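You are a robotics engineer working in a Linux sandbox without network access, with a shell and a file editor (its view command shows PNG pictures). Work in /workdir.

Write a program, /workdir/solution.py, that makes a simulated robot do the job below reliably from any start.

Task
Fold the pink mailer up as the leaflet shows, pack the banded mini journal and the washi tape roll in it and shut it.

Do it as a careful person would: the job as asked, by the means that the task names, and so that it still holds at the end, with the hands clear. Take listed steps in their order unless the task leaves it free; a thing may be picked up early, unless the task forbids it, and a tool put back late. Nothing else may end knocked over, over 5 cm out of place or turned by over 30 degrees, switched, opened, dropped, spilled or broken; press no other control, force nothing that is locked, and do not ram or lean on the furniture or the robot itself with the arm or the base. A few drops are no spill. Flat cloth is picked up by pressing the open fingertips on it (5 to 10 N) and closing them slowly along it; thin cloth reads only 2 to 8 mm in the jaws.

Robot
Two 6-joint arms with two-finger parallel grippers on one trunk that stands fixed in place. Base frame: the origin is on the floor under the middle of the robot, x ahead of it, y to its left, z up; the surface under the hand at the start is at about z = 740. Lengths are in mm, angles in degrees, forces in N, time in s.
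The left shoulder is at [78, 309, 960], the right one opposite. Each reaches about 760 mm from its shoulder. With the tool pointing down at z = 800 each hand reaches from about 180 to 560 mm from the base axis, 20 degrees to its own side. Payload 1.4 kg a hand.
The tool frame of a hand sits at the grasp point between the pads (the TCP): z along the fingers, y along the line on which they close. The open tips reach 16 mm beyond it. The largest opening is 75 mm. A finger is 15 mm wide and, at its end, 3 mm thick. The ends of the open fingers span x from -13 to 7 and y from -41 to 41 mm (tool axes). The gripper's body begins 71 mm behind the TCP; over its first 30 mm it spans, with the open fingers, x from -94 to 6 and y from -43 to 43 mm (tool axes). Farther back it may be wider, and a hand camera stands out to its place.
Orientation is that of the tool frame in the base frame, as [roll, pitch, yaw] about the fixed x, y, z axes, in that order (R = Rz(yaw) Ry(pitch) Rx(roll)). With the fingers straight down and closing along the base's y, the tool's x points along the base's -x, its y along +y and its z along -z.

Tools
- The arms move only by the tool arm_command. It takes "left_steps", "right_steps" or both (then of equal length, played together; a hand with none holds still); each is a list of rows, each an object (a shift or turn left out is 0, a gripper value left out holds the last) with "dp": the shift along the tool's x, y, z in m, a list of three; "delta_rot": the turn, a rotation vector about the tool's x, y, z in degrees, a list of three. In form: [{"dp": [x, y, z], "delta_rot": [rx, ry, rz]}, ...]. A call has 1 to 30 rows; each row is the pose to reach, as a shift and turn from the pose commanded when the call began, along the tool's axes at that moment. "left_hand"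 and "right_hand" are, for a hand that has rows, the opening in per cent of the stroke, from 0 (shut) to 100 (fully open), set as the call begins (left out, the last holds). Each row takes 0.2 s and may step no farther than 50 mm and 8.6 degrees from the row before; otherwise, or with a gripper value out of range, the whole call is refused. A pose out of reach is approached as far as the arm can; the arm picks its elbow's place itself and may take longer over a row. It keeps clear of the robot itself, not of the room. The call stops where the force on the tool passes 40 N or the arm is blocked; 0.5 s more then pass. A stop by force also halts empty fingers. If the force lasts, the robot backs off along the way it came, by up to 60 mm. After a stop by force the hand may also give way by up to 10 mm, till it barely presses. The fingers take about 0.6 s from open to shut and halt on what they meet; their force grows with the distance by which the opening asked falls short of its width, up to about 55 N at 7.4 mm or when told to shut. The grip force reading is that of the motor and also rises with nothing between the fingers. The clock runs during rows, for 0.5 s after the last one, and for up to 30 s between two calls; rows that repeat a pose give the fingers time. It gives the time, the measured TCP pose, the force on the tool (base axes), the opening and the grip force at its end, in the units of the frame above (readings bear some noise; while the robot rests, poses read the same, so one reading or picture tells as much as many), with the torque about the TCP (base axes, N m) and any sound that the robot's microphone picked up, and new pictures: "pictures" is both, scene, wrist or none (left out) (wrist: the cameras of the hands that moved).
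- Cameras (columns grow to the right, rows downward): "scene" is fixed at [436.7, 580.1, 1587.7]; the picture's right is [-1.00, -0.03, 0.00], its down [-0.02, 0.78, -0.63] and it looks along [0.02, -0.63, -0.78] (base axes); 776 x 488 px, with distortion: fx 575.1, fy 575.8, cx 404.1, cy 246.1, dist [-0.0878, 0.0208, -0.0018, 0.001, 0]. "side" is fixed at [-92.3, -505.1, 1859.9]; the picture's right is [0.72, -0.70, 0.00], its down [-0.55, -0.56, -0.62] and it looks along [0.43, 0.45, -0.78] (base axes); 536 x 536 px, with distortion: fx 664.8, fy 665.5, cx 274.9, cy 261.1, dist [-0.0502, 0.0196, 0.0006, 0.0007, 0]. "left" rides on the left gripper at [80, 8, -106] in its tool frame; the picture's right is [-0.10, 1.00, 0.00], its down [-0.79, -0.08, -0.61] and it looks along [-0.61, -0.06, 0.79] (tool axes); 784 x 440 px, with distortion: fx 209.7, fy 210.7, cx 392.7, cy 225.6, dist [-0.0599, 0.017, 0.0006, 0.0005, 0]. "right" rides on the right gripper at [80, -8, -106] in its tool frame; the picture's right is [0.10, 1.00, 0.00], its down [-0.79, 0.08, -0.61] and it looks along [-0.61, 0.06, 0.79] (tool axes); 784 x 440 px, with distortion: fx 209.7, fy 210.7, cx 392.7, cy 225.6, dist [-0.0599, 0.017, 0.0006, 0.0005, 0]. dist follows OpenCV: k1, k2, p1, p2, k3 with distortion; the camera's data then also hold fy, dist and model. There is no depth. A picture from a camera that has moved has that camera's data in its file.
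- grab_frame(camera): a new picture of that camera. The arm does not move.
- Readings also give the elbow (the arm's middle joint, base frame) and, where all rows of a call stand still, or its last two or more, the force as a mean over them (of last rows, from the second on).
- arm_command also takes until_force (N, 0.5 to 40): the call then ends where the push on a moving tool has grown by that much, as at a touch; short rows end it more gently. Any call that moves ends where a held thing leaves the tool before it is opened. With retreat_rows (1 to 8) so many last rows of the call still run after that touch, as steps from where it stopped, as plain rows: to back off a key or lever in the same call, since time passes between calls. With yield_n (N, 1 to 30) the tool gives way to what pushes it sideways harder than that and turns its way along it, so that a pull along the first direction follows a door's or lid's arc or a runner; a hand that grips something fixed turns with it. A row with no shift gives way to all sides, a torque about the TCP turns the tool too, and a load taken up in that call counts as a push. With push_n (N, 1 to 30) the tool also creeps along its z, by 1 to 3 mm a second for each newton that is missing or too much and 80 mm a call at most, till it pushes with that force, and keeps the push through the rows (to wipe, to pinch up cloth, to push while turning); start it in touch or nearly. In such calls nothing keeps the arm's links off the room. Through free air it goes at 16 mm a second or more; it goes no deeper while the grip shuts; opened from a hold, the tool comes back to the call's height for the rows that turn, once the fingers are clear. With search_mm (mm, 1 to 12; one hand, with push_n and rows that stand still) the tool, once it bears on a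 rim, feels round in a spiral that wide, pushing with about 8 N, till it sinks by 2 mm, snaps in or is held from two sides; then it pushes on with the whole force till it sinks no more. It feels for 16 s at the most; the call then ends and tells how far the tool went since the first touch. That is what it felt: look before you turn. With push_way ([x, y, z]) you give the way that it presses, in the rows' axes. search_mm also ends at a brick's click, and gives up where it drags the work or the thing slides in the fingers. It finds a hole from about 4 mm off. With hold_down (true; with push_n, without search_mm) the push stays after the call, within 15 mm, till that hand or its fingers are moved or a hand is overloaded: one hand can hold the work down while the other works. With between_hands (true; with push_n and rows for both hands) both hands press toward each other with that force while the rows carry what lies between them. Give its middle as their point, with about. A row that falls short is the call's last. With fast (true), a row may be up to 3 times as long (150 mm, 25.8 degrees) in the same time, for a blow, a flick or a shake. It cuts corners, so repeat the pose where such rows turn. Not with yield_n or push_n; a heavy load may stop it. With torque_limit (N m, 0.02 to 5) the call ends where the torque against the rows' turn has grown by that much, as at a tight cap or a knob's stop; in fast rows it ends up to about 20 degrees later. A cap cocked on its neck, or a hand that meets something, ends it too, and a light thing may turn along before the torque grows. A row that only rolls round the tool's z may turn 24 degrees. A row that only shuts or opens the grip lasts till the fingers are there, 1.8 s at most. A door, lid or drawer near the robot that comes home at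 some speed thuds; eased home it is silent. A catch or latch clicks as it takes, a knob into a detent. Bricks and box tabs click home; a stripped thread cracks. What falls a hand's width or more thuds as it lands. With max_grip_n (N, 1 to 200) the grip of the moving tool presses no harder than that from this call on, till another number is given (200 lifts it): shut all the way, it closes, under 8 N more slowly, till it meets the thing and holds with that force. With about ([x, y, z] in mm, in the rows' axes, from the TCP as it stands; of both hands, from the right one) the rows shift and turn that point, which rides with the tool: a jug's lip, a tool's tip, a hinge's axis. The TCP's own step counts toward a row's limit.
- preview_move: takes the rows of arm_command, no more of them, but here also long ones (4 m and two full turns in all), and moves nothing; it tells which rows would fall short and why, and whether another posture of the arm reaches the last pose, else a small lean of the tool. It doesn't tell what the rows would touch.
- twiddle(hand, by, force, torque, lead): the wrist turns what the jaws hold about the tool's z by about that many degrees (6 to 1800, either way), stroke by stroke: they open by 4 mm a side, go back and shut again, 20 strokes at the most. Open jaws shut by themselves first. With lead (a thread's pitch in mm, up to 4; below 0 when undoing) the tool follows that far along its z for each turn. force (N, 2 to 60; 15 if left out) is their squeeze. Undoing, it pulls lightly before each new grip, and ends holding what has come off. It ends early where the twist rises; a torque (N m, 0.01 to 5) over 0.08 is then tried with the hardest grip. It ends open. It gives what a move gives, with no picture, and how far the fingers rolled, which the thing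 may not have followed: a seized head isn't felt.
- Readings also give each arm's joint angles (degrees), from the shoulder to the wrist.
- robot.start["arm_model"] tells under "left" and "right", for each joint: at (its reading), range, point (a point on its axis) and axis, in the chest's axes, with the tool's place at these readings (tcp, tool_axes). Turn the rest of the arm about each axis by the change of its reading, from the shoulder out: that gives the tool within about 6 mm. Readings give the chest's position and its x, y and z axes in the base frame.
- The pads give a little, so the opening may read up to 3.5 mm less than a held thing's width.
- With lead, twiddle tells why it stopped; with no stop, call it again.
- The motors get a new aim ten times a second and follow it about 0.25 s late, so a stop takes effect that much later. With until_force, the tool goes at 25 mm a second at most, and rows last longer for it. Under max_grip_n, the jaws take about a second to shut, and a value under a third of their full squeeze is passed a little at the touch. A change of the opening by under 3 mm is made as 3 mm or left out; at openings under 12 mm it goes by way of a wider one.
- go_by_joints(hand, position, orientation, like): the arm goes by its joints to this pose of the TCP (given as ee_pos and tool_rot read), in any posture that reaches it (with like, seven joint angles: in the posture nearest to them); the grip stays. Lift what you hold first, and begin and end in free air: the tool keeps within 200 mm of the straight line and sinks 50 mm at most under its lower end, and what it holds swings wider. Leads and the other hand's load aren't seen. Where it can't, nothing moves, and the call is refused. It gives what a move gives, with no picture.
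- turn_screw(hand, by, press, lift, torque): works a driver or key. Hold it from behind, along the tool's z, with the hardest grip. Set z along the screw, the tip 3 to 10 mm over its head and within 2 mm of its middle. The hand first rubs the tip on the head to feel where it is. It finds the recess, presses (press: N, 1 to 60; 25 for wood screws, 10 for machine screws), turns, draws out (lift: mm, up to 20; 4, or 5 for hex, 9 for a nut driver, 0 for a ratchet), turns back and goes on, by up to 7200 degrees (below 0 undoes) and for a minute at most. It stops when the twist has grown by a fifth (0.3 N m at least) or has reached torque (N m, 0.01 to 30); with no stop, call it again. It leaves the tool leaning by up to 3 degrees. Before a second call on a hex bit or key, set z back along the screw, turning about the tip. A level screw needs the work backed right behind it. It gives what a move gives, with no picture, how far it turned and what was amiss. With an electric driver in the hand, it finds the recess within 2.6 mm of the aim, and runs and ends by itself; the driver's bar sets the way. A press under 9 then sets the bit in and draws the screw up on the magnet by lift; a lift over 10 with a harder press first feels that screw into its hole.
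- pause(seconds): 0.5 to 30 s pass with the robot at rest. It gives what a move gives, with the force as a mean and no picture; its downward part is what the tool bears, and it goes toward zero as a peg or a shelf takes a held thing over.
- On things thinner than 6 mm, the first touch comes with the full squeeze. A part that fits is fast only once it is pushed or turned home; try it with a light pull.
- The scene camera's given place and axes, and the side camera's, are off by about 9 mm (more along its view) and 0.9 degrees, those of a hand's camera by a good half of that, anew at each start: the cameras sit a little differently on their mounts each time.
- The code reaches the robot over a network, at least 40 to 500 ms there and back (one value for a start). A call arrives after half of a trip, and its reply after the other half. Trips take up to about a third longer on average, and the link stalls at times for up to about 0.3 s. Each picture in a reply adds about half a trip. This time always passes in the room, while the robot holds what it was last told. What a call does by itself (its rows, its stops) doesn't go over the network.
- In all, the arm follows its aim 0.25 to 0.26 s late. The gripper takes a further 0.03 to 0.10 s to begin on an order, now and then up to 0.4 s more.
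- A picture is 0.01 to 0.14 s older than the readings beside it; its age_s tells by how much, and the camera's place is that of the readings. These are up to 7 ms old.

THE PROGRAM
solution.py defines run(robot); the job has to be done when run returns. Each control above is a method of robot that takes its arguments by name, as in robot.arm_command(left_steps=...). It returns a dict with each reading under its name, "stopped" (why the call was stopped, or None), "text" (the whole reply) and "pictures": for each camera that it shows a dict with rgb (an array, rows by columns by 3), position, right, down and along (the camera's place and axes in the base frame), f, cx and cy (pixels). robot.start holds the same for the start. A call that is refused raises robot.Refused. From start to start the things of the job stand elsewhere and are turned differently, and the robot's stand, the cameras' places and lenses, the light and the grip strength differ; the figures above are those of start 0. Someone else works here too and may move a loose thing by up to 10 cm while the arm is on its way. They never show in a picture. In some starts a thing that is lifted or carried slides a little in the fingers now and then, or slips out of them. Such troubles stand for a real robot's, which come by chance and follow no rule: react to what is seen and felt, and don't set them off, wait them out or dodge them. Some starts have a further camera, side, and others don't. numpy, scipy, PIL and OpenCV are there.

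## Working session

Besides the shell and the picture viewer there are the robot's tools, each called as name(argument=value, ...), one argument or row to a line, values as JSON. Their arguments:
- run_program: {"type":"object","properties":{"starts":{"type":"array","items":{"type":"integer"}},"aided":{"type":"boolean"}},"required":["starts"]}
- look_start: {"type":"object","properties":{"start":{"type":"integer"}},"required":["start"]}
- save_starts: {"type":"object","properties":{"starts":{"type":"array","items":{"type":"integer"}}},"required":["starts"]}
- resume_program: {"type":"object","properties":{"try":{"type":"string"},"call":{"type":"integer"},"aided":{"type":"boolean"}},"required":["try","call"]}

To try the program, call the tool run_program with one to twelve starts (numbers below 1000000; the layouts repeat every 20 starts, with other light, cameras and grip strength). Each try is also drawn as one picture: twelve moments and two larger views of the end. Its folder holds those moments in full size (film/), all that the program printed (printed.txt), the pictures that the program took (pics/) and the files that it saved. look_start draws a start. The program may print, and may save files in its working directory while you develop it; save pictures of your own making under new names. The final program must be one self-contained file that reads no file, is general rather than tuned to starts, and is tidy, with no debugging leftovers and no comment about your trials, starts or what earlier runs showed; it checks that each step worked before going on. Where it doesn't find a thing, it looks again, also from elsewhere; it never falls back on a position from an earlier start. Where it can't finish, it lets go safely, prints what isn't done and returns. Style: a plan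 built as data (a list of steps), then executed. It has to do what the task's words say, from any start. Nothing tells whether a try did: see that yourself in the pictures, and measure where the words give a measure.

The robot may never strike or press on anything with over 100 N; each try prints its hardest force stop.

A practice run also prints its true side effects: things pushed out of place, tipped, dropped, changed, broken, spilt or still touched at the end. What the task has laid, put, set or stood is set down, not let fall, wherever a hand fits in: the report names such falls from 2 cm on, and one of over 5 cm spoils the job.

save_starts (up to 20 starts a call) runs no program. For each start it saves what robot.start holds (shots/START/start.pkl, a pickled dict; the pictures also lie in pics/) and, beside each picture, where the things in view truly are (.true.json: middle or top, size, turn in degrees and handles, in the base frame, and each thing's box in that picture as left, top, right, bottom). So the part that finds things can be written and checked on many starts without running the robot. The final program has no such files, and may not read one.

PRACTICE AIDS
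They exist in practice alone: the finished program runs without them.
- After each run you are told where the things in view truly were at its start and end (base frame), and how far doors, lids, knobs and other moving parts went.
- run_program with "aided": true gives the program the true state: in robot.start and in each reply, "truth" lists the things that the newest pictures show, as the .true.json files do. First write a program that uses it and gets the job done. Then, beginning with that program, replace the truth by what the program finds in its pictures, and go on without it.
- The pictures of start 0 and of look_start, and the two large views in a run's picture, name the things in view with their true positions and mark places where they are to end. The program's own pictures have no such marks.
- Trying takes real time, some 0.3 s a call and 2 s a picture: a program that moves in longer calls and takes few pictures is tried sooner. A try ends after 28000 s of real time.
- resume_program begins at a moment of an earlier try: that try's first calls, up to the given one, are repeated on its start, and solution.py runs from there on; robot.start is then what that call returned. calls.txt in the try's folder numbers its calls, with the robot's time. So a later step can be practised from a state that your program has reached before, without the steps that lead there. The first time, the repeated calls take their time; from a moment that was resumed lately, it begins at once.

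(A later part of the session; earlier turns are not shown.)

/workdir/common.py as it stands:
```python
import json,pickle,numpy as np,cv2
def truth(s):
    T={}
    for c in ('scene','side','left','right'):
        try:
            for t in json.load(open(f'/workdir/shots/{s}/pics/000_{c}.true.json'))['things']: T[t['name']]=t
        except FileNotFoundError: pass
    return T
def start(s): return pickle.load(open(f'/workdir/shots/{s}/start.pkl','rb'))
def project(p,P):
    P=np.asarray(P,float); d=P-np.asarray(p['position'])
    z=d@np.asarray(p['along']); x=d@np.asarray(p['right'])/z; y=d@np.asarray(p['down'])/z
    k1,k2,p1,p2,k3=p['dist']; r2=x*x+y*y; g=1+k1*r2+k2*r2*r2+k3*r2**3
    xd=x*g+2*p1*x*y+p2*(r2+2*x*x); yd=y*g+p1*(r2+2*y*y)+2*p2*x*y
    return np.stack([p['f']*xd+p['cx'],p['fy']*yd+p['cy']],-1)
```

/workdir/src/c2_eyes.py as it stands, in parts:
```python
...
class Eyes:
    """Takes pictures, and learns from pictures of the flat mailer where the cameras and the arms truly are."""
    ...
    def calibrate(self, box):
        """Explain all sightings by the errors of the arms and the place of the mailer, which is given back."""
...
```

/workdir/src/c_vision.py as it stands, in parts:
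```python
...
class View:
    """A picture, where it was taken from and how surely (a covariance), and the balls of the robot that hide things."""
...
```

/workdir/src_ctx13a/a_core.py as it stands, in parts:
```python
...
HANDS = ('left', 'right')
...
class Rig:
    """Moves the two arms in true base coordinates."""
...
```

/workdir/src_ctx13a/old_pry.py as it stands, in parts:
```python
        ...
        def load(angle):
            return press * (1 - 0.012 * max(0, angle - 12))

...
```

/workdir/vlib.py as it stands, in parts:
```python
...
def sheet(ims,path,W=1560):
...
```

run_program(
  starts=[0,2,6,10,13,16],
  aided=true,
)

```text
start 0: the program ran to its end; ended at 118 s after 65 calls; force stops 0; side effects: none; picture: runs/114_start0/film.png
truly, at the start (base frame, mm): pink mailer middle [390.0, 70.0, 741.0], turned -108.0 degrees; banded mini journal middle [508.0, -229.0, 752.0], turned -5.0 degrees; pink mailer inside top [394.0, 69.0, 743.0], turned -108.0 degrees; washi tape roll middle [495.0, -323.0, 752.0], turned 171.0 degrees; order board middle [503.0, -269.0, 742.0], turned -9.0 degrees; pink mailer right inner wall middle [333.0, -102.0, 741.0], turned to -0.0 degrees (shut 90.0, open 0.0); pink mailer right wall top middle [343.0, -72.0, 741.0], turned to -0.0 degrees (shut 90.0, open 0.0); pink mailer right back ear middle [431.0, -57.0, 741.0], turned to 0.0 degrees (shut 90.0, open 0.0); pink mailer right outer wall middle [353.0, -42.0, 741.0], turned to -0.0 degrees (shut 90.0, open 0.0); pink mailer right lid wing middle [511.0, -73.0, 741.0], turned to 0.0 degrees (shut 90.0, open 0.0); pink mailer right front ear middle [281.0, -7.0, 741.0], turned to -0.0 degrees (shut 90.0, open 0.0); pink mailer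 left front ear middle [349.0, 197.0, 741.0], turned to -0.0 degrees (shut 90.0, open 0.0); pink mailer back wall middle [467.0, 45.0, 741.0], turned to -0.0 degrees (shut 90.0, open 0.0); pink mailer left inner wall middle [447.0, 242.0, 741.0], turned to -0.0 degrees (shut 90.0, open 0.0); pink mailer lid middle [542.0, 20.0, 741.0], turned to -0.0 degrees (shut 90.0, open 0.0); pink mailer left wall top middle [437.0, 212.0, 741.0], turned to -0.0 degrees (shut 90.0, open 0.0)
truly, at the end (base frame, mm): pink mailer middle [390.0, 70.0, 741.0], turned -108.0 degrees; banded mini journal middle [508.0, -229.0, 752.0], turned -5.0 degrees; pink mailer inside top [394.0, 69.0, 743.0], turned -108.0 degrees; washi tape roll middle [495.0, -323.0, 752.0], turned 171.0 degrees; order board middle [503.0, -269.0, 742.0], turned -9.0 degrees; pink mailer right lid wing middle [511.0, -73.0, 741.0], turned to 0.0 degrees (shut 90.0, open 0.0); pink mailer right back ear middle [431.0, -57.0, 741.0], turned to 0.0 degrees (shut 90.0, open 0.0); pink mailer left inner wall middle [447.0, 242.0, 741.0], turned to -0.0 degrees (shut 90.0, open 0.0); pink mailer right inner wall middle [333.0, -102.0, 741.0], turned to -0.0 degrees (shut 90.0, open 0.0); pink mailer left wall top middle [437.0, 212.0, 741.0], turned to -0.0 degrees (shut 90.0, open 0.0); pink mailer left front ear middle [349.0, 197.0, 741.0], turned to -0.0 degrees (shut 90.0, open 0.0); pink mailer right wall top middle [343.0, -72.0, 741.0], turned to -0.0 degrees (shut 90.0, open 0.0); pink mailer right outer wall middle [353.0, -42.0, 741.0], turned to -0.0 degrees (shut 90.0, open 0.0); pink mailer left outer wall middle [427.0, 181.0, 741.0], turned to -0.0 degrees (shut 90.0, open 0.0); pink mailer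 tuck flap middle [613.0, -4.0, 741.0], turned to -0.0 degrees (shut 90.0, open 0.0); pink mailer lid middle [542.0, 20.0, 741.0], turned to -0.0 degrees (shut 90.0, open 0.0)
truly, parts that move: pink mailer right inner wall turns from 90 (shut) to 0 (open) degrees: -0 at the start, -0 to -0 on the way, -0 at the end; pink mailer right wall top turns from 90 (shut) to 0 (open) degrees: -0 at the start, -0 to -0 on the way, -0 at the end; pink mailer right back ear turns from 90 (shut) to 0 (open) degrees: 0 at the start, 0 to 0 on the way, 0 at the end; pink mailer right outer wall turns from 90 (shut) to 0 (open) degrees: -0 at the start, -0 to -0 on the way, -0 at the end; pink mailer right lid wing turns from 90 (shut) to 0 (open) degrees: 0 at the start, 0 to 0 on the way, 0 at the end; pink mailer right front ear turns from 90 (shut) to 0 (open) degrees: -0 at the start, -0 to -0 on the way, -0 at the end; pink mailer left front ear turns from 90 (shut) to 0 (open) degrees: -0 at the start, -0 to -0 on the way, -0 at the end; pink mailer back wall turns from 90 (shut) to 0 (open) degrees: -0 at the start, -0 to -0 on the way, -0 at the end
  sight right 5 1.8 [ 0.3  0.3  0.1  0.1  0.2 -0.1]
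  sight right 6 1.8 [ 0.3 -0.3  0.   0.4  0.6 -0.2]
  sight right 7 1.8 [ 0.1  0.3 -0.1  0.7  0.5 -0.3]
  sight right 8 1.8 [ 0.1 -0.3  0.4 -0.2  0.3  0. ]
  sight right 9 2.1 [-0.   0.9 -0.4  0.1 -0.   0.1]
  sight right 10 2.4 [ 0.1  0.3  0.2 -0.3  0.1 -0.3]
  sight right 11 2.8 [ 0.1  0.5 -0.3  0.7  0.  -0.5]
  sight right 12 3.4 [ 0.2  1.2 -1.5  1.5  0.3  0. ]
  sight left 13 3.4 [-0.1  0.6 -1.7  1.5 -1.  -0.1]
  sight left 14 3.4 [-0.3 -0.7 -0.7  0.6 -0.5  0. ]
  sight left 15 3.4 [ 0.1 -1.4  0.   0.3 -0.1  0.4]
  sight left 16 3.4 [-0.3 -1.2 -0.1  0.8 -1.1  0.5]
  sight left 17 3.4 [ 0.1 -1.   0.3  0.2 -0.7  0. ]
  sight left 18 3.4 [ 0.2 -0.6  0.2 -0.6 -1.1  1. ]
  NO sight left
  sight left 19 3.4 [-0.3 -0.3 -1.   0.9 -0.9  0.3]
gauge [-6.5  0.7 -0.3] miss rms 0.7323050568779167 t 101.4 58.30052137374878
left [ 8.6  0.8 -2.3  0.1 -1.   0.1 -0.3  0.3  0.   3.1 -0.9 -0.2 -1.2 -1.1 -2.  -0.5 -0.4  0. ]
right [ 3.4 -0.4 -1.8 -0.2 -0.7  0.1  0.1 -0.6  0.6  1.6  0.5  0.2  0.5  0.9 -2.7 -0.1  0.  -0. ]

start 2: the program crashed; ended at 100 s after 57 calls; force stops 0; side effects: none; picture: runs/114_start2/film.png
truly, at the start (base frame, mm): pink mailer middle [291.0, 130.0, 741.0], turned -55.0 degrees; banded mini journal middle [221.0, -142.0, 752.0], turned 58.0 degrees; pink mailer inside top [295.0, 133.0, 743.0], turned -55.0 degrees; washi tape roll middle [298.0, -198.0, 752.0], turned -126.0 degrees; pink mailer back wall middle [357.0, 177.0, 741.0], turned to -0.0 degrees (shut 90.0, open 0.0); pink mailer lid middle [422.0, 222.0, 741.0], turned to -0.0 degrees (shut 90.0, open 0.0); pink mailer left back ear middle [294.0, 264.0, 741.0], turned to 0.0 degrees (shut 90.0, open 0.0); pink mailer right back ear middle [418.0, 88.0,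 741.0], turned to 0.0 degrees (shut 90.0, open 0.0); pink mailer left lid wing middle [365.0, 303.0, 741.0], turned to 0.0 degrees (shut 90.0, open 0.0); pink mailer right lid wing middle [479.0, 142.0, 741.0], turned to 0.0 degrees (shut 90.0, open 0.0); pink mailer left outer wall middle [224.0, 226.0, 741.0], turned to -0.0 degrees (shut 90.0, open 0.0); pink mailer right outer wall middle [359.0, 34.0, 741.0], turned to -0.0 degrees (shut 90.0, open 0.0); pink mailer front wall middle [226.0, 84.0, 741.0], turned to 0.0 degrees (shut 90.0, open 0.0); pink mailer tuck flap middle [483.0, 266.0, 741.0], turned to -0.0 degrees (shut 90.0, open 0.0); pink mailer left wall top middle [205.0, 253.0, 741.0], turned to -0.0 degrees (shut 90.0, open 0.0); pink mailer right wall top middle [378.0, 8.0, 741.0], turned to -0.0 degrees (shut 90.0, open 0.0)
truly, at the end (base frame, mm): pink mailer middle [291.0, 130.0, 741.0], turned -55.0 degrees; banded mini journal middle [221.0, -142.0, 752.0], turned 58.0 degrees; pink mailer inside top [295.0, 133.0, 743.0], turned -55.0 degrees; washi tape roll middle [298.0, -198.0, 752.0], turned -126.0 degrees; pink mailer left lid wing middle [365.0, 303.0, 741.0], turned to 0.0 degrees (shut 90.0, open 0.0); order board middle [254.0, -165.0, 742.0], turned 54.0 degrees; pink mailer left back ear middle [294.0, 264.0, 741.0], turned to 0.0 degrees (shut 90.0, open 0.0); pink mailer left inner wall middle [187.0, 278.0, 741.0], turned to -0.0 degrees (shut 90.0, open 0.0); pink mailer left wall top middle [205.0, 253.0, 741.0], turned to -0.0 degrees (shut 90.0, open 0.0); pink mailer tuck flap middle [483.0, 266.0, 741.0], turned to -0.0 degrees (shut 90.0, open 0.0); pink mailer left outer wall middle [224.0, 226.0, 741.0], turned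 to -0.0 degrees (shut 90.0, open 0.0); pink mailer lid middle [422.0, 222.0, 741.0], turned to -0.0 degrees (shut 90.0, open 0.0); pink mailer right inner wall middle [396.0, -18.0, 741.0], turned to -0.0 degrees (shut 90.0, open 0.0); pink mailer back wall middle [357.0, 177.0, 741.0], turned to -0.0 degrees (shut 90.0, open 0.0); pink mailer right front ear middle [289.0, -3.0, 741.0], turned to -0.0 degrees (shut 90.0, open 0.0); pink mailer right wall top middle [378.0, 8.0, 741.0], turned to -0.0 degrees (shut 90.0, open 0.0)
truly, parts that move: pink mailer back wall turns from 90 (shut) to 0 (open) degrees: -0 at the start, -0 to -0 on the way, -0 at the end; pink mailer lid turns from 90 (shut) to 0 (open) degrees: -0 at the start, -0 to -0 on the way, -0 at the end; pink mailer left back ear turns from 90 (shut) to 0 (open) degrees: 0 at the start, 0 to 0 on the way, 0 at the end; pink mailer right back ear turns from 90 (shut) to 0 (open) degrees: 0 at the start, 0 to 0 on the way, 0 at the end; pink mailer left lid wing turns from 90 (shut) to 0 (open) degrees: 0 at the start, 0 to 0 on the way, 0 at the end; pink mailer right lid wing turns from 90 (shut) to 0 (open) degrees: 0 at the start, 0 to 0 on the way, 0 at the end; pink mailer left outer wall turns from 90 (shut) to 0 (open) degrees: -0 at the start, -0 to -0 on the way, -0 at the end; pink mailer right outer wall turns from 90 (shut) to 0 (open) degrees: -0 at the start, -0 to -0 on the way, -0 at the end
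  sight right 5 0.9 [-0.2  0.  -0.1 -0.7  0.1  0.2]
  sight right 6 0.9 [ 0.1 -0.5  0.8 -1.8  0.6  0.7]
  sight right 7 0.9 [-0.1 -0.1  0.3 -1.2 -0.4 -0.1]
  sight right 8 1.4 [-0.1  0.4 -0.5 -0.9  0.3 -0.5]
  sight right 9 1.3 [-0.2 -0.6  0.1 -0.9  0.1 -0.3]
  sight right 10 1.4 [-0.2 -0.5  0.2 -0.8  0.2 -0.1]
  sight right 11 1.3 [-0.  -0.7  0.6 -0.9  0.5  0.2]
  sight right 12 1.3 [-0.1 -0.4  0.7 -1.8  0.1 -0.1]
  sight left 13 1.3 [ 0.  -0.5  0.1  0.1  0.  -0.4]
  sight left 14 1.3 [-0.3 -0.5 -0.1  1.  -0.2 -0.5]
  sight left 15 1.3 [-0.2 -0.1 -0.2  0.6  0.  -0.4]
  sight left 16 1.3 [ 0.2  0.2 -0.3  0.3  0.6  0.2]
  sight left 17 1.6 [ 0.  -0.2  0.1  0.   0.5  0.4]
  sight left 18 1.9 [-0.1 -0.1 -0.   0.1  0.2 -0. ]
  sight left 19 2.0 [ 0.1 -0.2  0.2 -0.2  0.4  0.2]
  sight left 20 2.0 [-0.1  0.5 -0.6  0.5  0.3 -0.1]
gauge [6.9 1.5 0.2] miss rms 0.699130684503203 t 95.6 58.40729904174805
left [ 4.2  0.9 -0.4  0.  -1.1 -0.   0.1  0.1  0.2 -0.9  0.3 -0.6  2.4 -0.2 -0.5  0.5 -0.1  0. ]
right [-6.3 -1.7  3.3 -0.4 -0.5 -0.1 -0.3 -0.1 -0.1 -3.1 -1.6 -0.5 -6.   1.   0.7 -0.4  0.1 -0. ]
Traceback (most recent call last):
  File "solution.py", line 1471, in run
    n0=len(log); j.park('left',300); b=T['order board']['centre']
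                                       ~^^^^^^^^^^^^^^^
KeyError: 'order board'

start 6: the program crashed; ended at 98 s after 58 calls; force stops 0; side effects: none; picture: runs/114_start6/film.png
truly, at the start (base frame, mm): pink mailer middle [235.0, 214.0, 741.0], turned -99.0 degrees; banded mini journal middle [289.0, -144.0, 752.0], turned 150.0 degrees; pink mailer inside top [239.0, 214.0, 743.0], turned -99.0 degrees; washi tape roll middle [342.0, -66.0, 752.0], turned -34.0 degrees; pink mailer back wall middle [315.0, 202.0, 741.0], turned to -0.0 degrees (shut 90.0, open 0.0); pink mailer left back ear middle [329.0, 309.0, 741.0], turned to 0.0 degrees (shut 90.0, open 0.0); pink mailer left outer wall middle [253.0, 331.0, 741.0], turned to -0.0 degrees (shut 90.0, open 0.0); pink mailer left lid wing middle [408.0, 288.0, 741.0], turned to 0.0 degrees (shut 90.0, open 0.0); pink mailer lid middle [393.0, 191.0, 741.0], turned to -0.0 degrees (shut 90.0, open 0.0); pink mailer left wall top middle [257.0, 363.0, 741.0], turned to -0.0 degrees (shut 90.0, open 0.0); pink mailer left inner wall middle [262.0, 394.0, 741.0], turned to -0.0 degrees (shut 90.0, open 0.0); pink mailer front wall middle [156.0, 226.0, 741.0], turned to 0.0 degrees (shut 90.0, open 0.0); pink mailer left front ear middle [173.0, 332.0, 741.0], turned to -0.0 degrees (shut 90.0, open 0.0); pink mailer right back ear middle [297.0, 96.0, 741.0], turned to 0.0 degrees (shut 90.0, open 0.0); pink mailer right lid wing middle [378.0, 94.0, 741.0], turned to 0.0 degrees (shut 90.0, open 0.0); pink mailer right outer wall middle [218.0, 98.0, 741.0], turned to -0.0 degrees (shut 90.0, open 0.0)
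truly, at the end (base frame, mm): pink mailer middle [235.0, 214.0, 741.0], turned -99.0 degrees; banded mini journal middle [289.0, -144.0, 752.0], turned 150.0 degrees; pink mailer inside top [239.0, 214.0, 743.0], turned -99.0 degrees; washi tape roll middle [342.0, -66.0, 752.0], turned -34.0 degrees; pink mailer left inner wall middle [262.0, 394.0, 741.0], turned to -0.0 degrees (shut 90.0, open 0.0); order board middle [311.0, -111.0, 742.0], turned 146.0 degrees; pink mailer left wall top middle [257.0, 363.0, 741.0], turned to -0.0 degrees (shut 90.0, open 0.0); pink mailer left outer wall middle [253.0, 331.0, 741.0], turned to -0.0 degrees (shut 90.0, open 0.0); pink mailer left back ear middle [329.0, 309.0, 741.0], turned to 0.0 degrees (shut 90.0, open 0.0); pink mailer left front ear middle [173.0, 332.0, 741.0], turned to -0.0 degrees (shut 90.0, open 0.0); pink mailer left lid wing middle [408.0, 288.0, 741.0], turned to 0.0 degrees (shut 90.0, open 0.0); pink mailer back wall middle [315.0, 202.0, 741.0], turned to -0.0 degrees (shut 90.0, open 0.0); pink mailer right inner wall middle [208.0, 35.0, 741.0], turned to -0.0 degrees (shut 90.0, open 0.0); pink mailer right lid wing middle [378.0, 94.0, 741.0], turned to 0.0 degrees (shut 90.0, open 0.0); pink mailer front wall middle [156.0, 226.0, 741.0], turned to 0.0 degrees (shut 90.0, open 0.0); pink mailer lid middle [393.0, 191.0, 741.0], turned to -0.0 degrees (shut 90.0, open 0.0)
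truly, parts that move: pink mailer back wall turns from 90 (shut) to 0 (open) degrees: -0 at the start, -0 to -0 on the way, -0 at the end; pink mailer left back ear turns from 90 (shut) to 0 (open) degrees: 0 at the start, 0 to 0 on the way, 0 at the end; pink mailer left outer wall turns from 90 (shut) to 0 (open) degrees: -0 at the start, -0 to -0 on the way, -0 at the end; pink mailer left lid wing turns from 90 (shut) to 0 (open) degrees: 0 at the start, 0 to 0 on the way, 0 at the end; pink mailer lid turns from 90 (shut) to 0 (open) degrees: -0 at the start, -0 to -0 on the way, -0 at the end; pink mailer left wall top turns from 90 (shut) to 0 (open) degrees: -0 at the start, -0 to -0 on the way, -0 at the end; pink mailer left inner wall turns from 90 (shut) to 0 (open) degrees: -0 at the start, -0 to -0 on the way, -0 at the end; pink mailer front wall turns from 90 (shut) to 0 (open) degrees: 0 at the start, 0 to 0 on the way, 0 at the end
  sight right 5 1.0 [ 0.1 -0.6  0.5 -0.5  0.   0.1]
  sight right 6 1.0 [ 0.  -0.1 -0.3 -0.2  0.1 -0.2]
  sight right 7 1.2 [ 0.  -0.1 -0.3  0.   0.2  0. ]
  sight right 8 1.4 [-0.  -0.6 -0.1  0.  -0.5  0.1]
  sight right 9 2.1 [ 0.  -0.7  0.3 -0.4 -0.   0.2]
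  sight right 10 2.3 [ 0.1 -0.8  1.1 -0.6  0.4  0.3]
  sight right 11 2.2 [-0.  -0.3 -0.2  0.1 -0.2  0.1]
  sight right 12 2.3 [-0.1 -0.6  0.  -0.1 -0.3  0. ]
  sight left 13 2.3 [-0.1  0.1 -0.1  0.3  0.1  0.3]
  sight left 14 2.3 [ 0.2 -0.  -0.1  0.3  0.6 -0. ]
  sight left 15 2.3 [ 0.4 -0.1 -0.1  0.4  0.4 -0.1]
  sight left 16 2.3 [-0.2  0.1 -0.1 -0.1 -0.  -0.6]
  sight left 17 2.3 [-0.3  0.4 -0.4  0.6  0.1 -0.4]
  sight left 18 2.3 [ 0.2  0.1 -0.1  0.4  0.3 -0.1]
  sight left 19 2.3 [ 0.   0.3  0.1  0.   0.2 -0. ]
  sight left 20 2.3 [ 0.6 -0.4  0.   0.8  0.3  0.5]
gauge [-5.9 -0.   0.5] miss rms 0.7293001196501775 t 92.8 58.98613905906677
left [ 5.9  0.6 -3.3 -0.1 -1.  -0.   0.   0.1  0.   2.7  0.3  1.8 -4.2  1.2  4.8 -0.3 -0.  -0.1]
right [-3.7 -0.9  1.1 -0.2 -0.7 -0.  -0.1 -0.1  0.3 -0.1 -0.8 -1.1 -2.4 -2.8  4.2  0.5 -0.2 -0. ]
Traceback (most recent call last):
  File "solution.py", line 1471, in run
    n0=len(log); j.park('left',300); b=T['order board']['centre']
                                       ~^^^^^^^^^^^^^^^
KeyError: 'order board'

start 10: the program crashed; ended at 102 s after 56 calls; force stops 0; side effects: none; picture: runs/114_start10/film.png
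truly, at the start (base frame, mm): pink mailer middle [364.0, 108.0, 741.0], turned -19.0 degrees; banded mini journal middle [519.0, -88.0, 752.0], turned 65.0 degrees; pink mailer inside top [366.0, 112.0, 743.0], turned -19.0 degrees; washi tape roll middle [603.0, -133.0, 752.0], turned -119.0 degrees; pink mailer left outer wall middle [253.0, 146.0, 741.0], turned to -0.0 degrees (shut 90.0, open 0.0); pink mailer left back ear middle [289.0, 218.0, 741.0], turned to 0.0 degrees (shut 90.0, open 0.0); pink mailer left wall top middle [223.0, 157.0, 741.0], turned to -0.0 degrees (shut 90.0, open 0.0); pink mailer back wall middle [391.0, 184.0, 741.0], turned to -0.0 degrees (shut 90.0, open 0.0); pink mailer left inner wall middle [193.0, 167.0, 741.0], turned to -0.0 degrees (shut 90.0, open 0.0); pink mailer left front ear middle [237.0, 68.0, 741.0], turned to -0.0 degrees (shut 90.0, open 0.0); pink mailer front wall middle [338.0, 32.0, 741.0], turned to 0.0 degrees (shut 90.0, open 0.0); pink mailer left lid wing middle [324.0, 291.0, 741.0], turned to 0.0 degrees (shut 90.0, open 0.0); pink mailer lid middle [416.0, 259.0, 741.0], turned to -0.0 degrees (shut 90.0, open 0.0); pink mailer right back ear middle [492.0, 148.0, 741.0], turned to 0.0 degrees (shut 90.0, open 0.0); pink mailer right outer wall middle [475.0, 70.0, 741.0], turned to -0.0 degrees (shut 90.0, open 0.0); pink mailer right front ear middle [440.0, -2.0, 741.0], turned to -0.0 degrees (shut 90.0, open 0.0)
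truly, at the end (base frame, mm): pink mailer middle [364.0, 108.0, 741.0], turned -19.0 degrees; banded mini journal middle [519.0, -88.0, 752.0], turned 65.0 degrees; pink mailer inside top [366.0, 112.0, 743.0], turned -19.0 degrees; washi tape roll middle [603.0, -133.0, 752.0], turned -119.0 degrees; pink mailer tuck flap middle [441.0, 330.0, 741.0], turned to -0.0 degrees (shut 90.0, open 0.0); pink mailer left lid wing middle [324.0, 291.0, 741.0], turned to 0.0 degrees (shut 90.0, open 0.0); pink mailer lid middle [416.0, 259.0, 741.0], turned to -0.0 degrees (shut 90.0, open 0.0); pink mailer left back ear middle [289.0, 218.0, 741.0], turned to 0.0 degrees (shut 90.0, open 0.0); pink mailer back wall middle [391.0, 184.0, 741.0], turned to -0.0 degrees (shut 90.0, open 0.0); pink mailer right lid wing middle [509.0, 227.0, 741.0], turned to 0.0 degrees (shut 90.0, open 0.0); mailer leaflet middle [631.0, 355.0, 873.0], turned -53.0 degrees; order board middle [554.0, -107.0, 742.0], turned 61.0 degrees; pink mailer left outer wall middle [253.0, 146.0, 741.0], turned to -0.0 degrees (shut 90.0, open 0.0); pink mailer left wall top middle [223.0, 157.0, 741.0], turned to -0.0 degrees (shut 90.0, open 0.0); pink mailer left inner wall middle [193.0, 167.0, 741.0], turned to -0.0 degrees (shut 90.0, open 0.0); pink mailer right back ear middle [492.0, 148.0, 741.0], turned to 0.0 degrees (shut 90.0, open 0.0)
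truly, parts that move: pink mailer left outer wall turns from 90 (shut) to 0 (open) degrees: -0 at the start, -0 to -0 on the way, -0 at the end; pink mailer left back ear turns from 90 (shut) to 0 (open) degrees: 0 at the start, 0 to 0 on the way, 0 at the end; pink mailer left wall top turns from 90 (shut) to 0 (open) degrees: -0 at the start, -0 to -0 on the way, -0 at the end; pink mailer back wall turns from 90 (shut) to 0 (open) degrees: -0 at the start, -0 to -0 on the way, -0 at the end; pink mailer left inner wall turns from 90 (shut) to 0 (open) degrees: -0 at the start, -0 to -0 on the way, -0 at the end; pink mailer left front ear turns from 90 (shut) to 0 (open) degrees: -0 at the start, -0 to -0 on the way, -0 at the end; pink mailer front wall turns from 90 (shut) to 0 (open) degrees: 0 at the start, 0 to 0 on the way, 0 at the end; pink mailer left lid wing turns from 90 (shut) to 0 (open) degrees: 0 at the start, 0 to 0 on the way, 0 at the end
  sight right 5 1.1 [ 0.  -0.8 -0.   0.7 -1.  -0.4]
  sight right 6 1.1 [-0.1 -2.1  0.1  0.8 -0.9  0.5]
  sight right 7 1.1 [-0.1 -1.3 -0.9  1.8 -0.7  0.7]
  sight right 8 1.1 [-0.4 -0.6 -0.5  0.8 -1.4  0.6]
  sight right 9 1.1 [-0.  -1.1 -0.6  1.  -0.7 -0.1]
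  sight right 10 1.4 [-0.2 -1.9 -0.3  0.5 -0.7  0.1]
  sight right 11 1.5 [-0.5 -2.2  0.1  0.9 -1.3  0.6]
  sight right 12 1.4 [-0.1 -1.2 -0.1  0.8 -1.2  0. ]
  sight left 13 1.4 [ 0.3  0.5 -0.2  0.2  0.3  0. ]
  sight left 14 1.4 [ 0.2 -0.8  0.2 -0.3  0.2  0.6]
  sight left 15 1.4 [ 0.3 -0.3 -0.3  0.5  0.4 -0. ]
  sight left 16 1.4 [ 0.2 -0.2 -0.5  0.7  0.3 -0.2]
  sight left 17 1.4 [-0.1 -0.2 -0.3  0.8  0.3 -0.2]
  sight left 18 1.7 [ 0.1 -0.8 -0.1  0.9  0.6  0.3]
  sight left 19 2.3 [-0.4  0.  -0.1  0.4  0.  -0.3]
  sight left 20 2.4 [-0.1  0.3 -0.4  0.5  0.1 -0.3]
gauge [-0.3  0.6  0.2] miss rms 0.673804533797656 t 98.0 55.409952878952026
left [ 6.7 -3.6 -2.9 -0.  -0.5 -0.1  0.2 -0.3 -0.2  2.   2.3  1.  -6.6  0.3  2.7  0.  -0.5 -0. ]
right [ 2.8 -1.  -0.8 -0.2 -1.2 -0.  -0.1  0.4 -0.2  0.1 -1.5 -1.2  0.6 -0.8  4.1 -0.   0.4 -0. ]
Traceback (most recent call last):
  File "solution.py", line 1471, in run
    n0=len(log); j.park('left',300); b=T['order board']['centre']
                                       ~^^^^^^^^^^^^^^^
KeyError: 'order board'

start 13: the program ran to its end; ended at 112 s after 65 calls; force stops 0; side effects: none; picture: runs/114_start13/film.png
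truly, at the start (base frame, mm): pink mailer middle [341.0, 152.0, 741.0], turned -84.0 degrees; banded mini journal middle [378.0, -201.0, 752.0], turned -91.0 degrees; pink mailer inside top [345.0, 152.0, 743.0], turned -84.0 degrees; washi tape roll middle [283.0, -193.0, 752.0], turned 85.0 degrees; pink mailer front wall middle [261.0, 144.0, 741.0], turned to 0.0 degrees (shut 90.0, open 0.0); order board middle [338.0, -198.0, 742.0], turned -95.0 degrees; pink mailer right front ear middle [273.0, 37.0, 741.0], turned to -0.0 degrees (shut 90.0, open 0.0); pink mailer right outer wall middle [352.0, 35.0, 741.0], turned to -0.0 degrees (shut 90.0, open 0.0); pink mailer right wall top middle [355.0, 3.0, 741.0], turned to -0.0 degrees (shut 90.0, open 0.0); pink mailer right inner wall middle [359.0, -29.0, 741.0], turned to -0.0 degrees (shut 90.0, open 0.0); pink mailer back wall middle [421.0, 160.0, 741.0], turned to -0.0 degrees (shut 90.0, open 0.0); pink mailer right back ear middle [430.0, 53.0, 741.0], turned to 0.0 degrees (shut 90.0, open 0.0); pink mailer left front ear middle [251.0, 251.0, 741.0], turned to -0.0 degrees (shut 90.0, open 0.0); pink mailer left outer wall middle [329.0, 269.0, 741.0], turned to -0.0 degrees (shut 90.0, open 0.0); pink mailer left back ear middle [409.0, 266.0, 741.0], turned to 0.0 degrees (shut 90.0, open 0.0); pink mailer left wall top middle [326.0, 301.0, 741.0], turned to -0.0 degrees (shut 90.0, open 0.0)
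truly, at the end (base frame, mm): pink mailer middle [341.0, 152.0, 741.0], turned -84.0 degrees; banded mini journal middle [378.0, -201.0, 752.0], turned -91.0 degrees; pink mailer inside top [345.0, 152.0, 743.0], turned -84.0 degrees; washi tape roll middle [283.0, -193.0, 752.0], turned 85.0 degrees; order board middle [338.0, -198.0, 742.0], turned -95.0 degrees; pink mailer right inner wall middle [359.0, -29.0, 741.0], turned to -0.0 degrees (shut 90.0, open 0.0); pink mailer right wall top middle [355.0, 3.0, 741.0], turned to -0.0 degrees (shut 90.0, open 0.0); pink mailer left inner wall middle [323.0, 332.0, 741.0], turned to -0.0 degrees (shut 90.0, open 0.0); pink mailer right outer wall middle [352.0, 35.0, 741.0], turned to -0.0 degrees (shut 90.0, open 0.0); pink mailer left wall top middle [326.0, 301.0, 741.0], turned to -0.0 degrees (shut 90.0, open 0.0); pink mailer right front ear middle [273.0, 37.0, 741.0], turned to -0.0 degrees (shut 90.0, open 0.0); pink mailer left outer wall middle [329.0, 269.0, 741.0], turned to -0.0 degrees (shut 90.0, open 0.0); pink mailer right back ear middle [430.0, 53.0, 741.0], turned to 0.0 degrees (shut 90.0, open 0.0); pink mailer left back ear middle [409.0, 266.0, 741.0], turned to 0.0 degrees (shut 90.0, open 0.0); pink mailer left front ear middle [251.0, 251.0, 741.0], turned to -0.0 degrees (shut 90.0, open 0.0); pink mailer left lid wing middle [490.0, 265.0, 741.0], turned to 0.0 degrees (shut 90.0, open 0.0)
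truly, parts that move: pink mailer front wall turns from 90 (shut) to 0 (open) degrees: 0 at the start, 0 to 0 on the way, 0 at the end; pink mailer right front ear turns from 90 (shut) to 0 (open) degrees: -0 at the start, -0 to -0 on the way, -0 at the end; pink mailer right outer wall turns from 90 (shut) to 0 (open) degrees: -0 at the start, -0 to -0 on the way, -0 at the end; pink mailer right wall top turns from 90 (shut) to 0 (open) degrees: -0 at the start, -0 to -0 on the way, -0 at the end; pink mailer right inner wall turns from 90 (shut) to 0 (open) degrees: -0 at the start, -0 to -0 on the way, -0 at the end; pink mailer back wall turns from 90 (shut) to 0 (open) degrees: -0 at the start, -0 to -0 on the way, -0 at the end; pink mailer right back ear turns from 90 (shut) to 0 (open) degrees: 0 at the start, 0 to 0 on the way, 0 at the end; pink mailer left front ear turns from 90 (shut) to 0 (open) degrees: -0 at the start, -0 to -0 on the way, -0 at the end
  sight right 5 1.2 [ 0.1  0.8 -0.6  0.4 -0.1 -0.2]
  sight right 6 1.2 [ 0.1 -0.1 -0.2  0.6  0.2  0.1]
  sight right 7 1.2 [ 0.  -0.  -0.   0.1 -0.2 -0.4]
  sight right 8 1.8 [ 0.1 -0.3 -0.3  0.5  0.2 -0.1]
  sight right 9 2.4 [ 0.1 -0.1 -0.1  0.1  0.2 -0.2]
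  sight right 10 2.5 [ 0.   0.6 -0.4  0.4  0.3  0. ]
  sight right 11 2.9 [-0.1  0.7 -0.6  0.6  0.2 -0.1]
  sight right 12 2.6 [ 0.1 -0.1  0.1 -0.1  0.5 -0.1]
  sight left 13 2.6 [ 0.  -0.1  0.9 -1.6 -1.1 -0.6]
  sight left 14 2.6 [ 0.1 -0.7  0.8 -1.5  0.2  0.2]
  sight left 15 2.6 [-0.1 -0.7  0.8 -1.8 -0.4  0.6]
  sight left 16 2.6 [ 0.2 -1.   1.2 -1.1  0.5  0.8]
  sight left 17 2.6 [-0.2  0.2  1.2 -2.3 -1.   0.6]
  sight left 18 2.6 [ 0.4  0.5  1.  -2.6  0.7  0.6]
  sight left 19 2.6 [-0.1 -0.4  0.7 -1.4 -0.2  0.2]
  sight left 20 2.6 [-0.5 -0.8  1.6 -1.9 -0.9  0. ]
gauge [ 2.  -1.2 -0.3] miss rms 0.7270816033988825 t 97.6 59.9749915599823
left [-13.    0.7  -0.5   0.2  -0.4   0.1  -0.2  -0.1  -1.1  -2.6  -0.8   1.8   0.6  -3.7   2.3  -0.3   0.5  -0. ]
right [  5.5  -1.8   1.6  -0.   -0.7   0.1   0.2  -0.3   0.7  -0.5   0.9   3.3 -12.   -0.3   5.3   0.1  -0.2   0.1]

start 16: the program ran to its end; ended at 106 s after 65 calls; force stops 0; side effects: none; picture: runs/114_start16/film.png
truly, at the start (base frame, mm): pink mailer middle [428.0, 204.0, 742.0], turned -94.0 degrees; banded mini journal middle [411.0, -140.0, 752.0], turned -138.0 degrees; pink mailer inside top [432.0, 203.0, 743.0], turned -94.0 degrees; washi tape roll middle [353.0, -65.0, 752.0], turned 38.0 degrees; pink mailer front wall middle [348.0, 209.0, 742.0], turned to 0.0 degrees (shut 90.0, open 0.0); order board middle [386.0, -109.0, 742.0], turned -142.0 degrees; pink mailer right front ear middle [342.0, 101.0, 742.0], turned to -0.0 degrees (shut 90.0, open 0.0); pink mailer left front ear middle [355.0, 316.0, 742.0], turned to -0.0 degrees (shut 90.0, open 0.0); pink mailer right inner wall middle [416.0, 23.0, 742.0], turned to 0.0 degrees (shut 90.0, open 0.0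); pink mailer right outer wall middle [420.0, 86.0, 742.0], turned to -0.0 degrees (shut 90.0, open 0.0); pink mailer left outer wall middle [435.0, 321.0, 742.0], turned to -0.0 degrees (shut 90.0, open 0.0); pink mailer right wall top middle [418.0, 54.0, 742.0], turned to 0.0 degrees (shut 90.0, open 0.0); pink mailer back wall middle [508.0, 198.0, 742.0], turned to -0.0 degrees (shut 90.0, open 0.0); pink mailer left wall top middle [437.0, 353.0, 742.0], turned to 0.0 degrees (shut 90.0, open 0.0); pink mailer right back ear middle [500.0, 91.0, 742.0], turned to -0.0 degrees (shut 90.0, open 0.0); pink mailer left back ear middle [513.0, 306.0, 742.0], turned to 0.0 degrees (shut 90.0, open 0.0)
truly, at the end (base frame, mm): pink mailer middle [428.0, 204.0, 742.0], turned -94.0 degrees; banded mini journal middle [411.0, -140.0, 752.0], turned -138.0 degrees; pink mailer inside top [432.0, 203.0, 743.0], turned -94.0 degrees; washi tape roll middle [353.0, -65.0, 752.0], turned 38.0 degrees; order board middle [386.0, -109.0, 742.0], turned -142.0 degrees; pink mailer right inner wall middle [416.0, 23.0, 742.0], turned to 0.0 degrees (shut 90.0, open 0.0); pink mailer right wall top middle [418.0, 54.0, 742.0], turned to 0.0 degrees (shut 90.0, open 0.0); pink mailer right outer wall middle [420.0, 86.0, 742.0], turned to -0.0 degrees (shut 90.0, open 0.0); pink mailer right front ear middle [342.0, 101.0, 742.0], turned to -0.0 degrees (shut 90.0, open 0.0); pink mailer right back ear middle [500.0, 91.0, 742.0], turned to -0.0 degrees (shut 90.0, open 0.0); pink mailer left inner wall middle [439.0, 385.0, 742.0], turned to 0.0 degrees (shut 90.0, open 0.0); pink mailer left front ear middle [355.0, 316.0, 742.0], turned to -0.0 degrees (shut 90.0, open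 0.0); pink mailer left wall top middle [437.0, 353.0, 742.0], turned to 0.0 degrees (shut 90.0, open 0.0); pink mailer left outer wall middle [435.0, 321.0, 742.0], turned to -0.0 degrees (shut 90.0, open 0.0); pink mailer right lid wing middle [581.0, 96.0, 742.0], turned to -0.0 degrees (shut 90.0, open 0.0); pink mailer front wall middle [348.0, 209.0, 742.0], turned to 0.0 degrees (shut 90.0, open 0.0)
truly, parts that move: pink mailer front wall turns from 90 (shut) to 0 (open) degrees: 0 at the start, 0 to 0 on the way, 0 at the end; pink mailer right front ear turns from 90 (shut) to 0 (open) degrees: -0 at the start, -0 to -0 on the way, -0 at the end; pink mailer left front ear turns from 90 (shut) to 0 (open) degrees: -0 at the start, -0 to -0 on the way, -0 at the end; pink mailer right inner wall turns from 90 (shut) to 0 (open) degrees: 0 at the start, 0 to 0 on the way, 0 at the end; pink mailer right outer wall turns from 90 (shut) to 0 (open) degrees: -0 at the start, -0 to -0 on the way, -0 at the end; pink mailer left outer wall turns from 90 (shut) to 0 (open) degrees: -0 at the start, -0 to -0 on the way, -0 at the end; pink mailer right wall top turns from 90 (shut) to 0 (open) degrees: 0 at the start, 0 to 0 on the way, 0 at the end; pink mailer back wall turns from 90 (shut) to 0 (open) degrees: -0 at the start, -0 to -0 on the way, -0 at the end
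  sight right 5 0.9 [ 0.1  0.4 -0.3  0.2  0.1  0.2]
  sight right 6 0.9 [-0.2 -0.2 -0.1 -0.1 -0.4  0.2]
  sight right 7 0.9 [-0.3  0.2 -0.3  0.4 -0.4 -0.1]
  sight right 8 0.9 [ 0.1  0.3  0.1 -0.3 -0.4  0.2]
  sight right 9 1.0 [ 0.  -0.3 -0.1  0.1 -0.   0. ]
  sight right 10 1.9 [ 0.2 -0.3 -0.3  0.3  0.1  0.4]
  sight right 11 2.4 [-0.2 -0.4  0.   0.1 -0.1  0.2]
  sight right 12 2.3 [-0.1  0.3 -0.4  0.5 -0.3 -0.1]
  sight left 13 2.3 [ 0.3  0.1  0.3 -0.5 -0.3 -0.5]
  sight left 14 2.3 [-0.1 -0.3  0.4 -0.5  0.  -0.1]
  sight left 15 2.3 [ 0.1  0.1 -0.1 -0.6  0.2 -0.1]
  sight left 16 2.3 [-0.2 -0.4  0.2  0.  -0.  -0. ]
  sight left 17 2.3 [ 0.3 -0.1  0.3 -0.1  0.6  0.1]
  sight left 18 2.3 [ 0.1  0.2 -0.1 -0.1  0.1 -0.3]
  sight left 19 2.3 [-0.   0.1 -0.2  0.   0.1 -0.1]
  sight left 20 2.3 [ 0.2  0.3 -0.2  0.1  0.5  0.3]
gauge [ 2.  -0.6  0.3] miss rms 0.7387266705325266 t 93.2 54.09122323989868
left [-4.5  1.5  2.5 -0.  -0.7 -0.2  0.3  0.2 -0.1 -2.2  0.9  2.1 -8.9 -0.4 -1.5 -0.6  0.1 -0.1]
right [ 6.1 -1.9 -0.9 -0.1 -1.5  0.1  0.1  0.1  0.7 -0.1  0.8  4.6 -2.8 -3.5 -3.2  0.3 -0.6  0.2]
```

```bash
cd /workdir; cat > w3.py <<'E'
from vlib import *
import common
ims=[];its=[]
for s in (0,13,16):
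    d=pickle.load(open('runs/114_start%d/cal.pkl'%s,'rb')); st=common.start(s)
    class R: start=st
    rig=Rig(R); e=Eyes(rig)
    for h in HANDS:
        rig[h].calibrate(d['errors'][h]); pic=[x for x in d['log'] if x[0]==h][3][1]
        im=cv2.resize(pic['rgb'][...,::-1].copy(),None,fx=4,fy=4,interpolation=cv2.INTER_CUBIC)
        for M,c in ((np.eye(4),(0,0,255)),(rig[h].mount,(0,255,0))):
            v=View(pic,M@e.given[h],np.eye(6),np.zeros((1,4)))
            for p in v.project(np.array([(7,y,z) for y in (-37.5,37.5) for z in (16,0,-20)]+[(7,y,16) for y in (-40.5,40.5)])): cv2.circle(im,tuple(np.round((p+.5)*4-.5).astype(int).tolist()),2,c,-1)
        ims.append(im[160*4:250*4,300*4:490*4])
    for n,pic,pose,balls,q in d['log'][d['n0']:]:
        v=View(pic,pose,np.eye(6),balls); c=v.project(np.array([d['truth']['order board']['centre']]))[0]; r=130 if n=='right' else 50; k=2 if n=='right' else 3
        if n=='left': continue
        c=np.clip(c,r,v.size-r).astype(int); its.append(cv2.resize(pic['rgb'][c[1]-r:c[1]+r,c[0]-r:c[0]+r,::-1],None,fx=k*0.8,fy=k*0.8,interpolation=cv2.INTER_CUBIC))
sheet(ims,'v/m.png'); sheet(its,'v/m2.png')
E
python3 w3.py
```

```text
(no output)
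```

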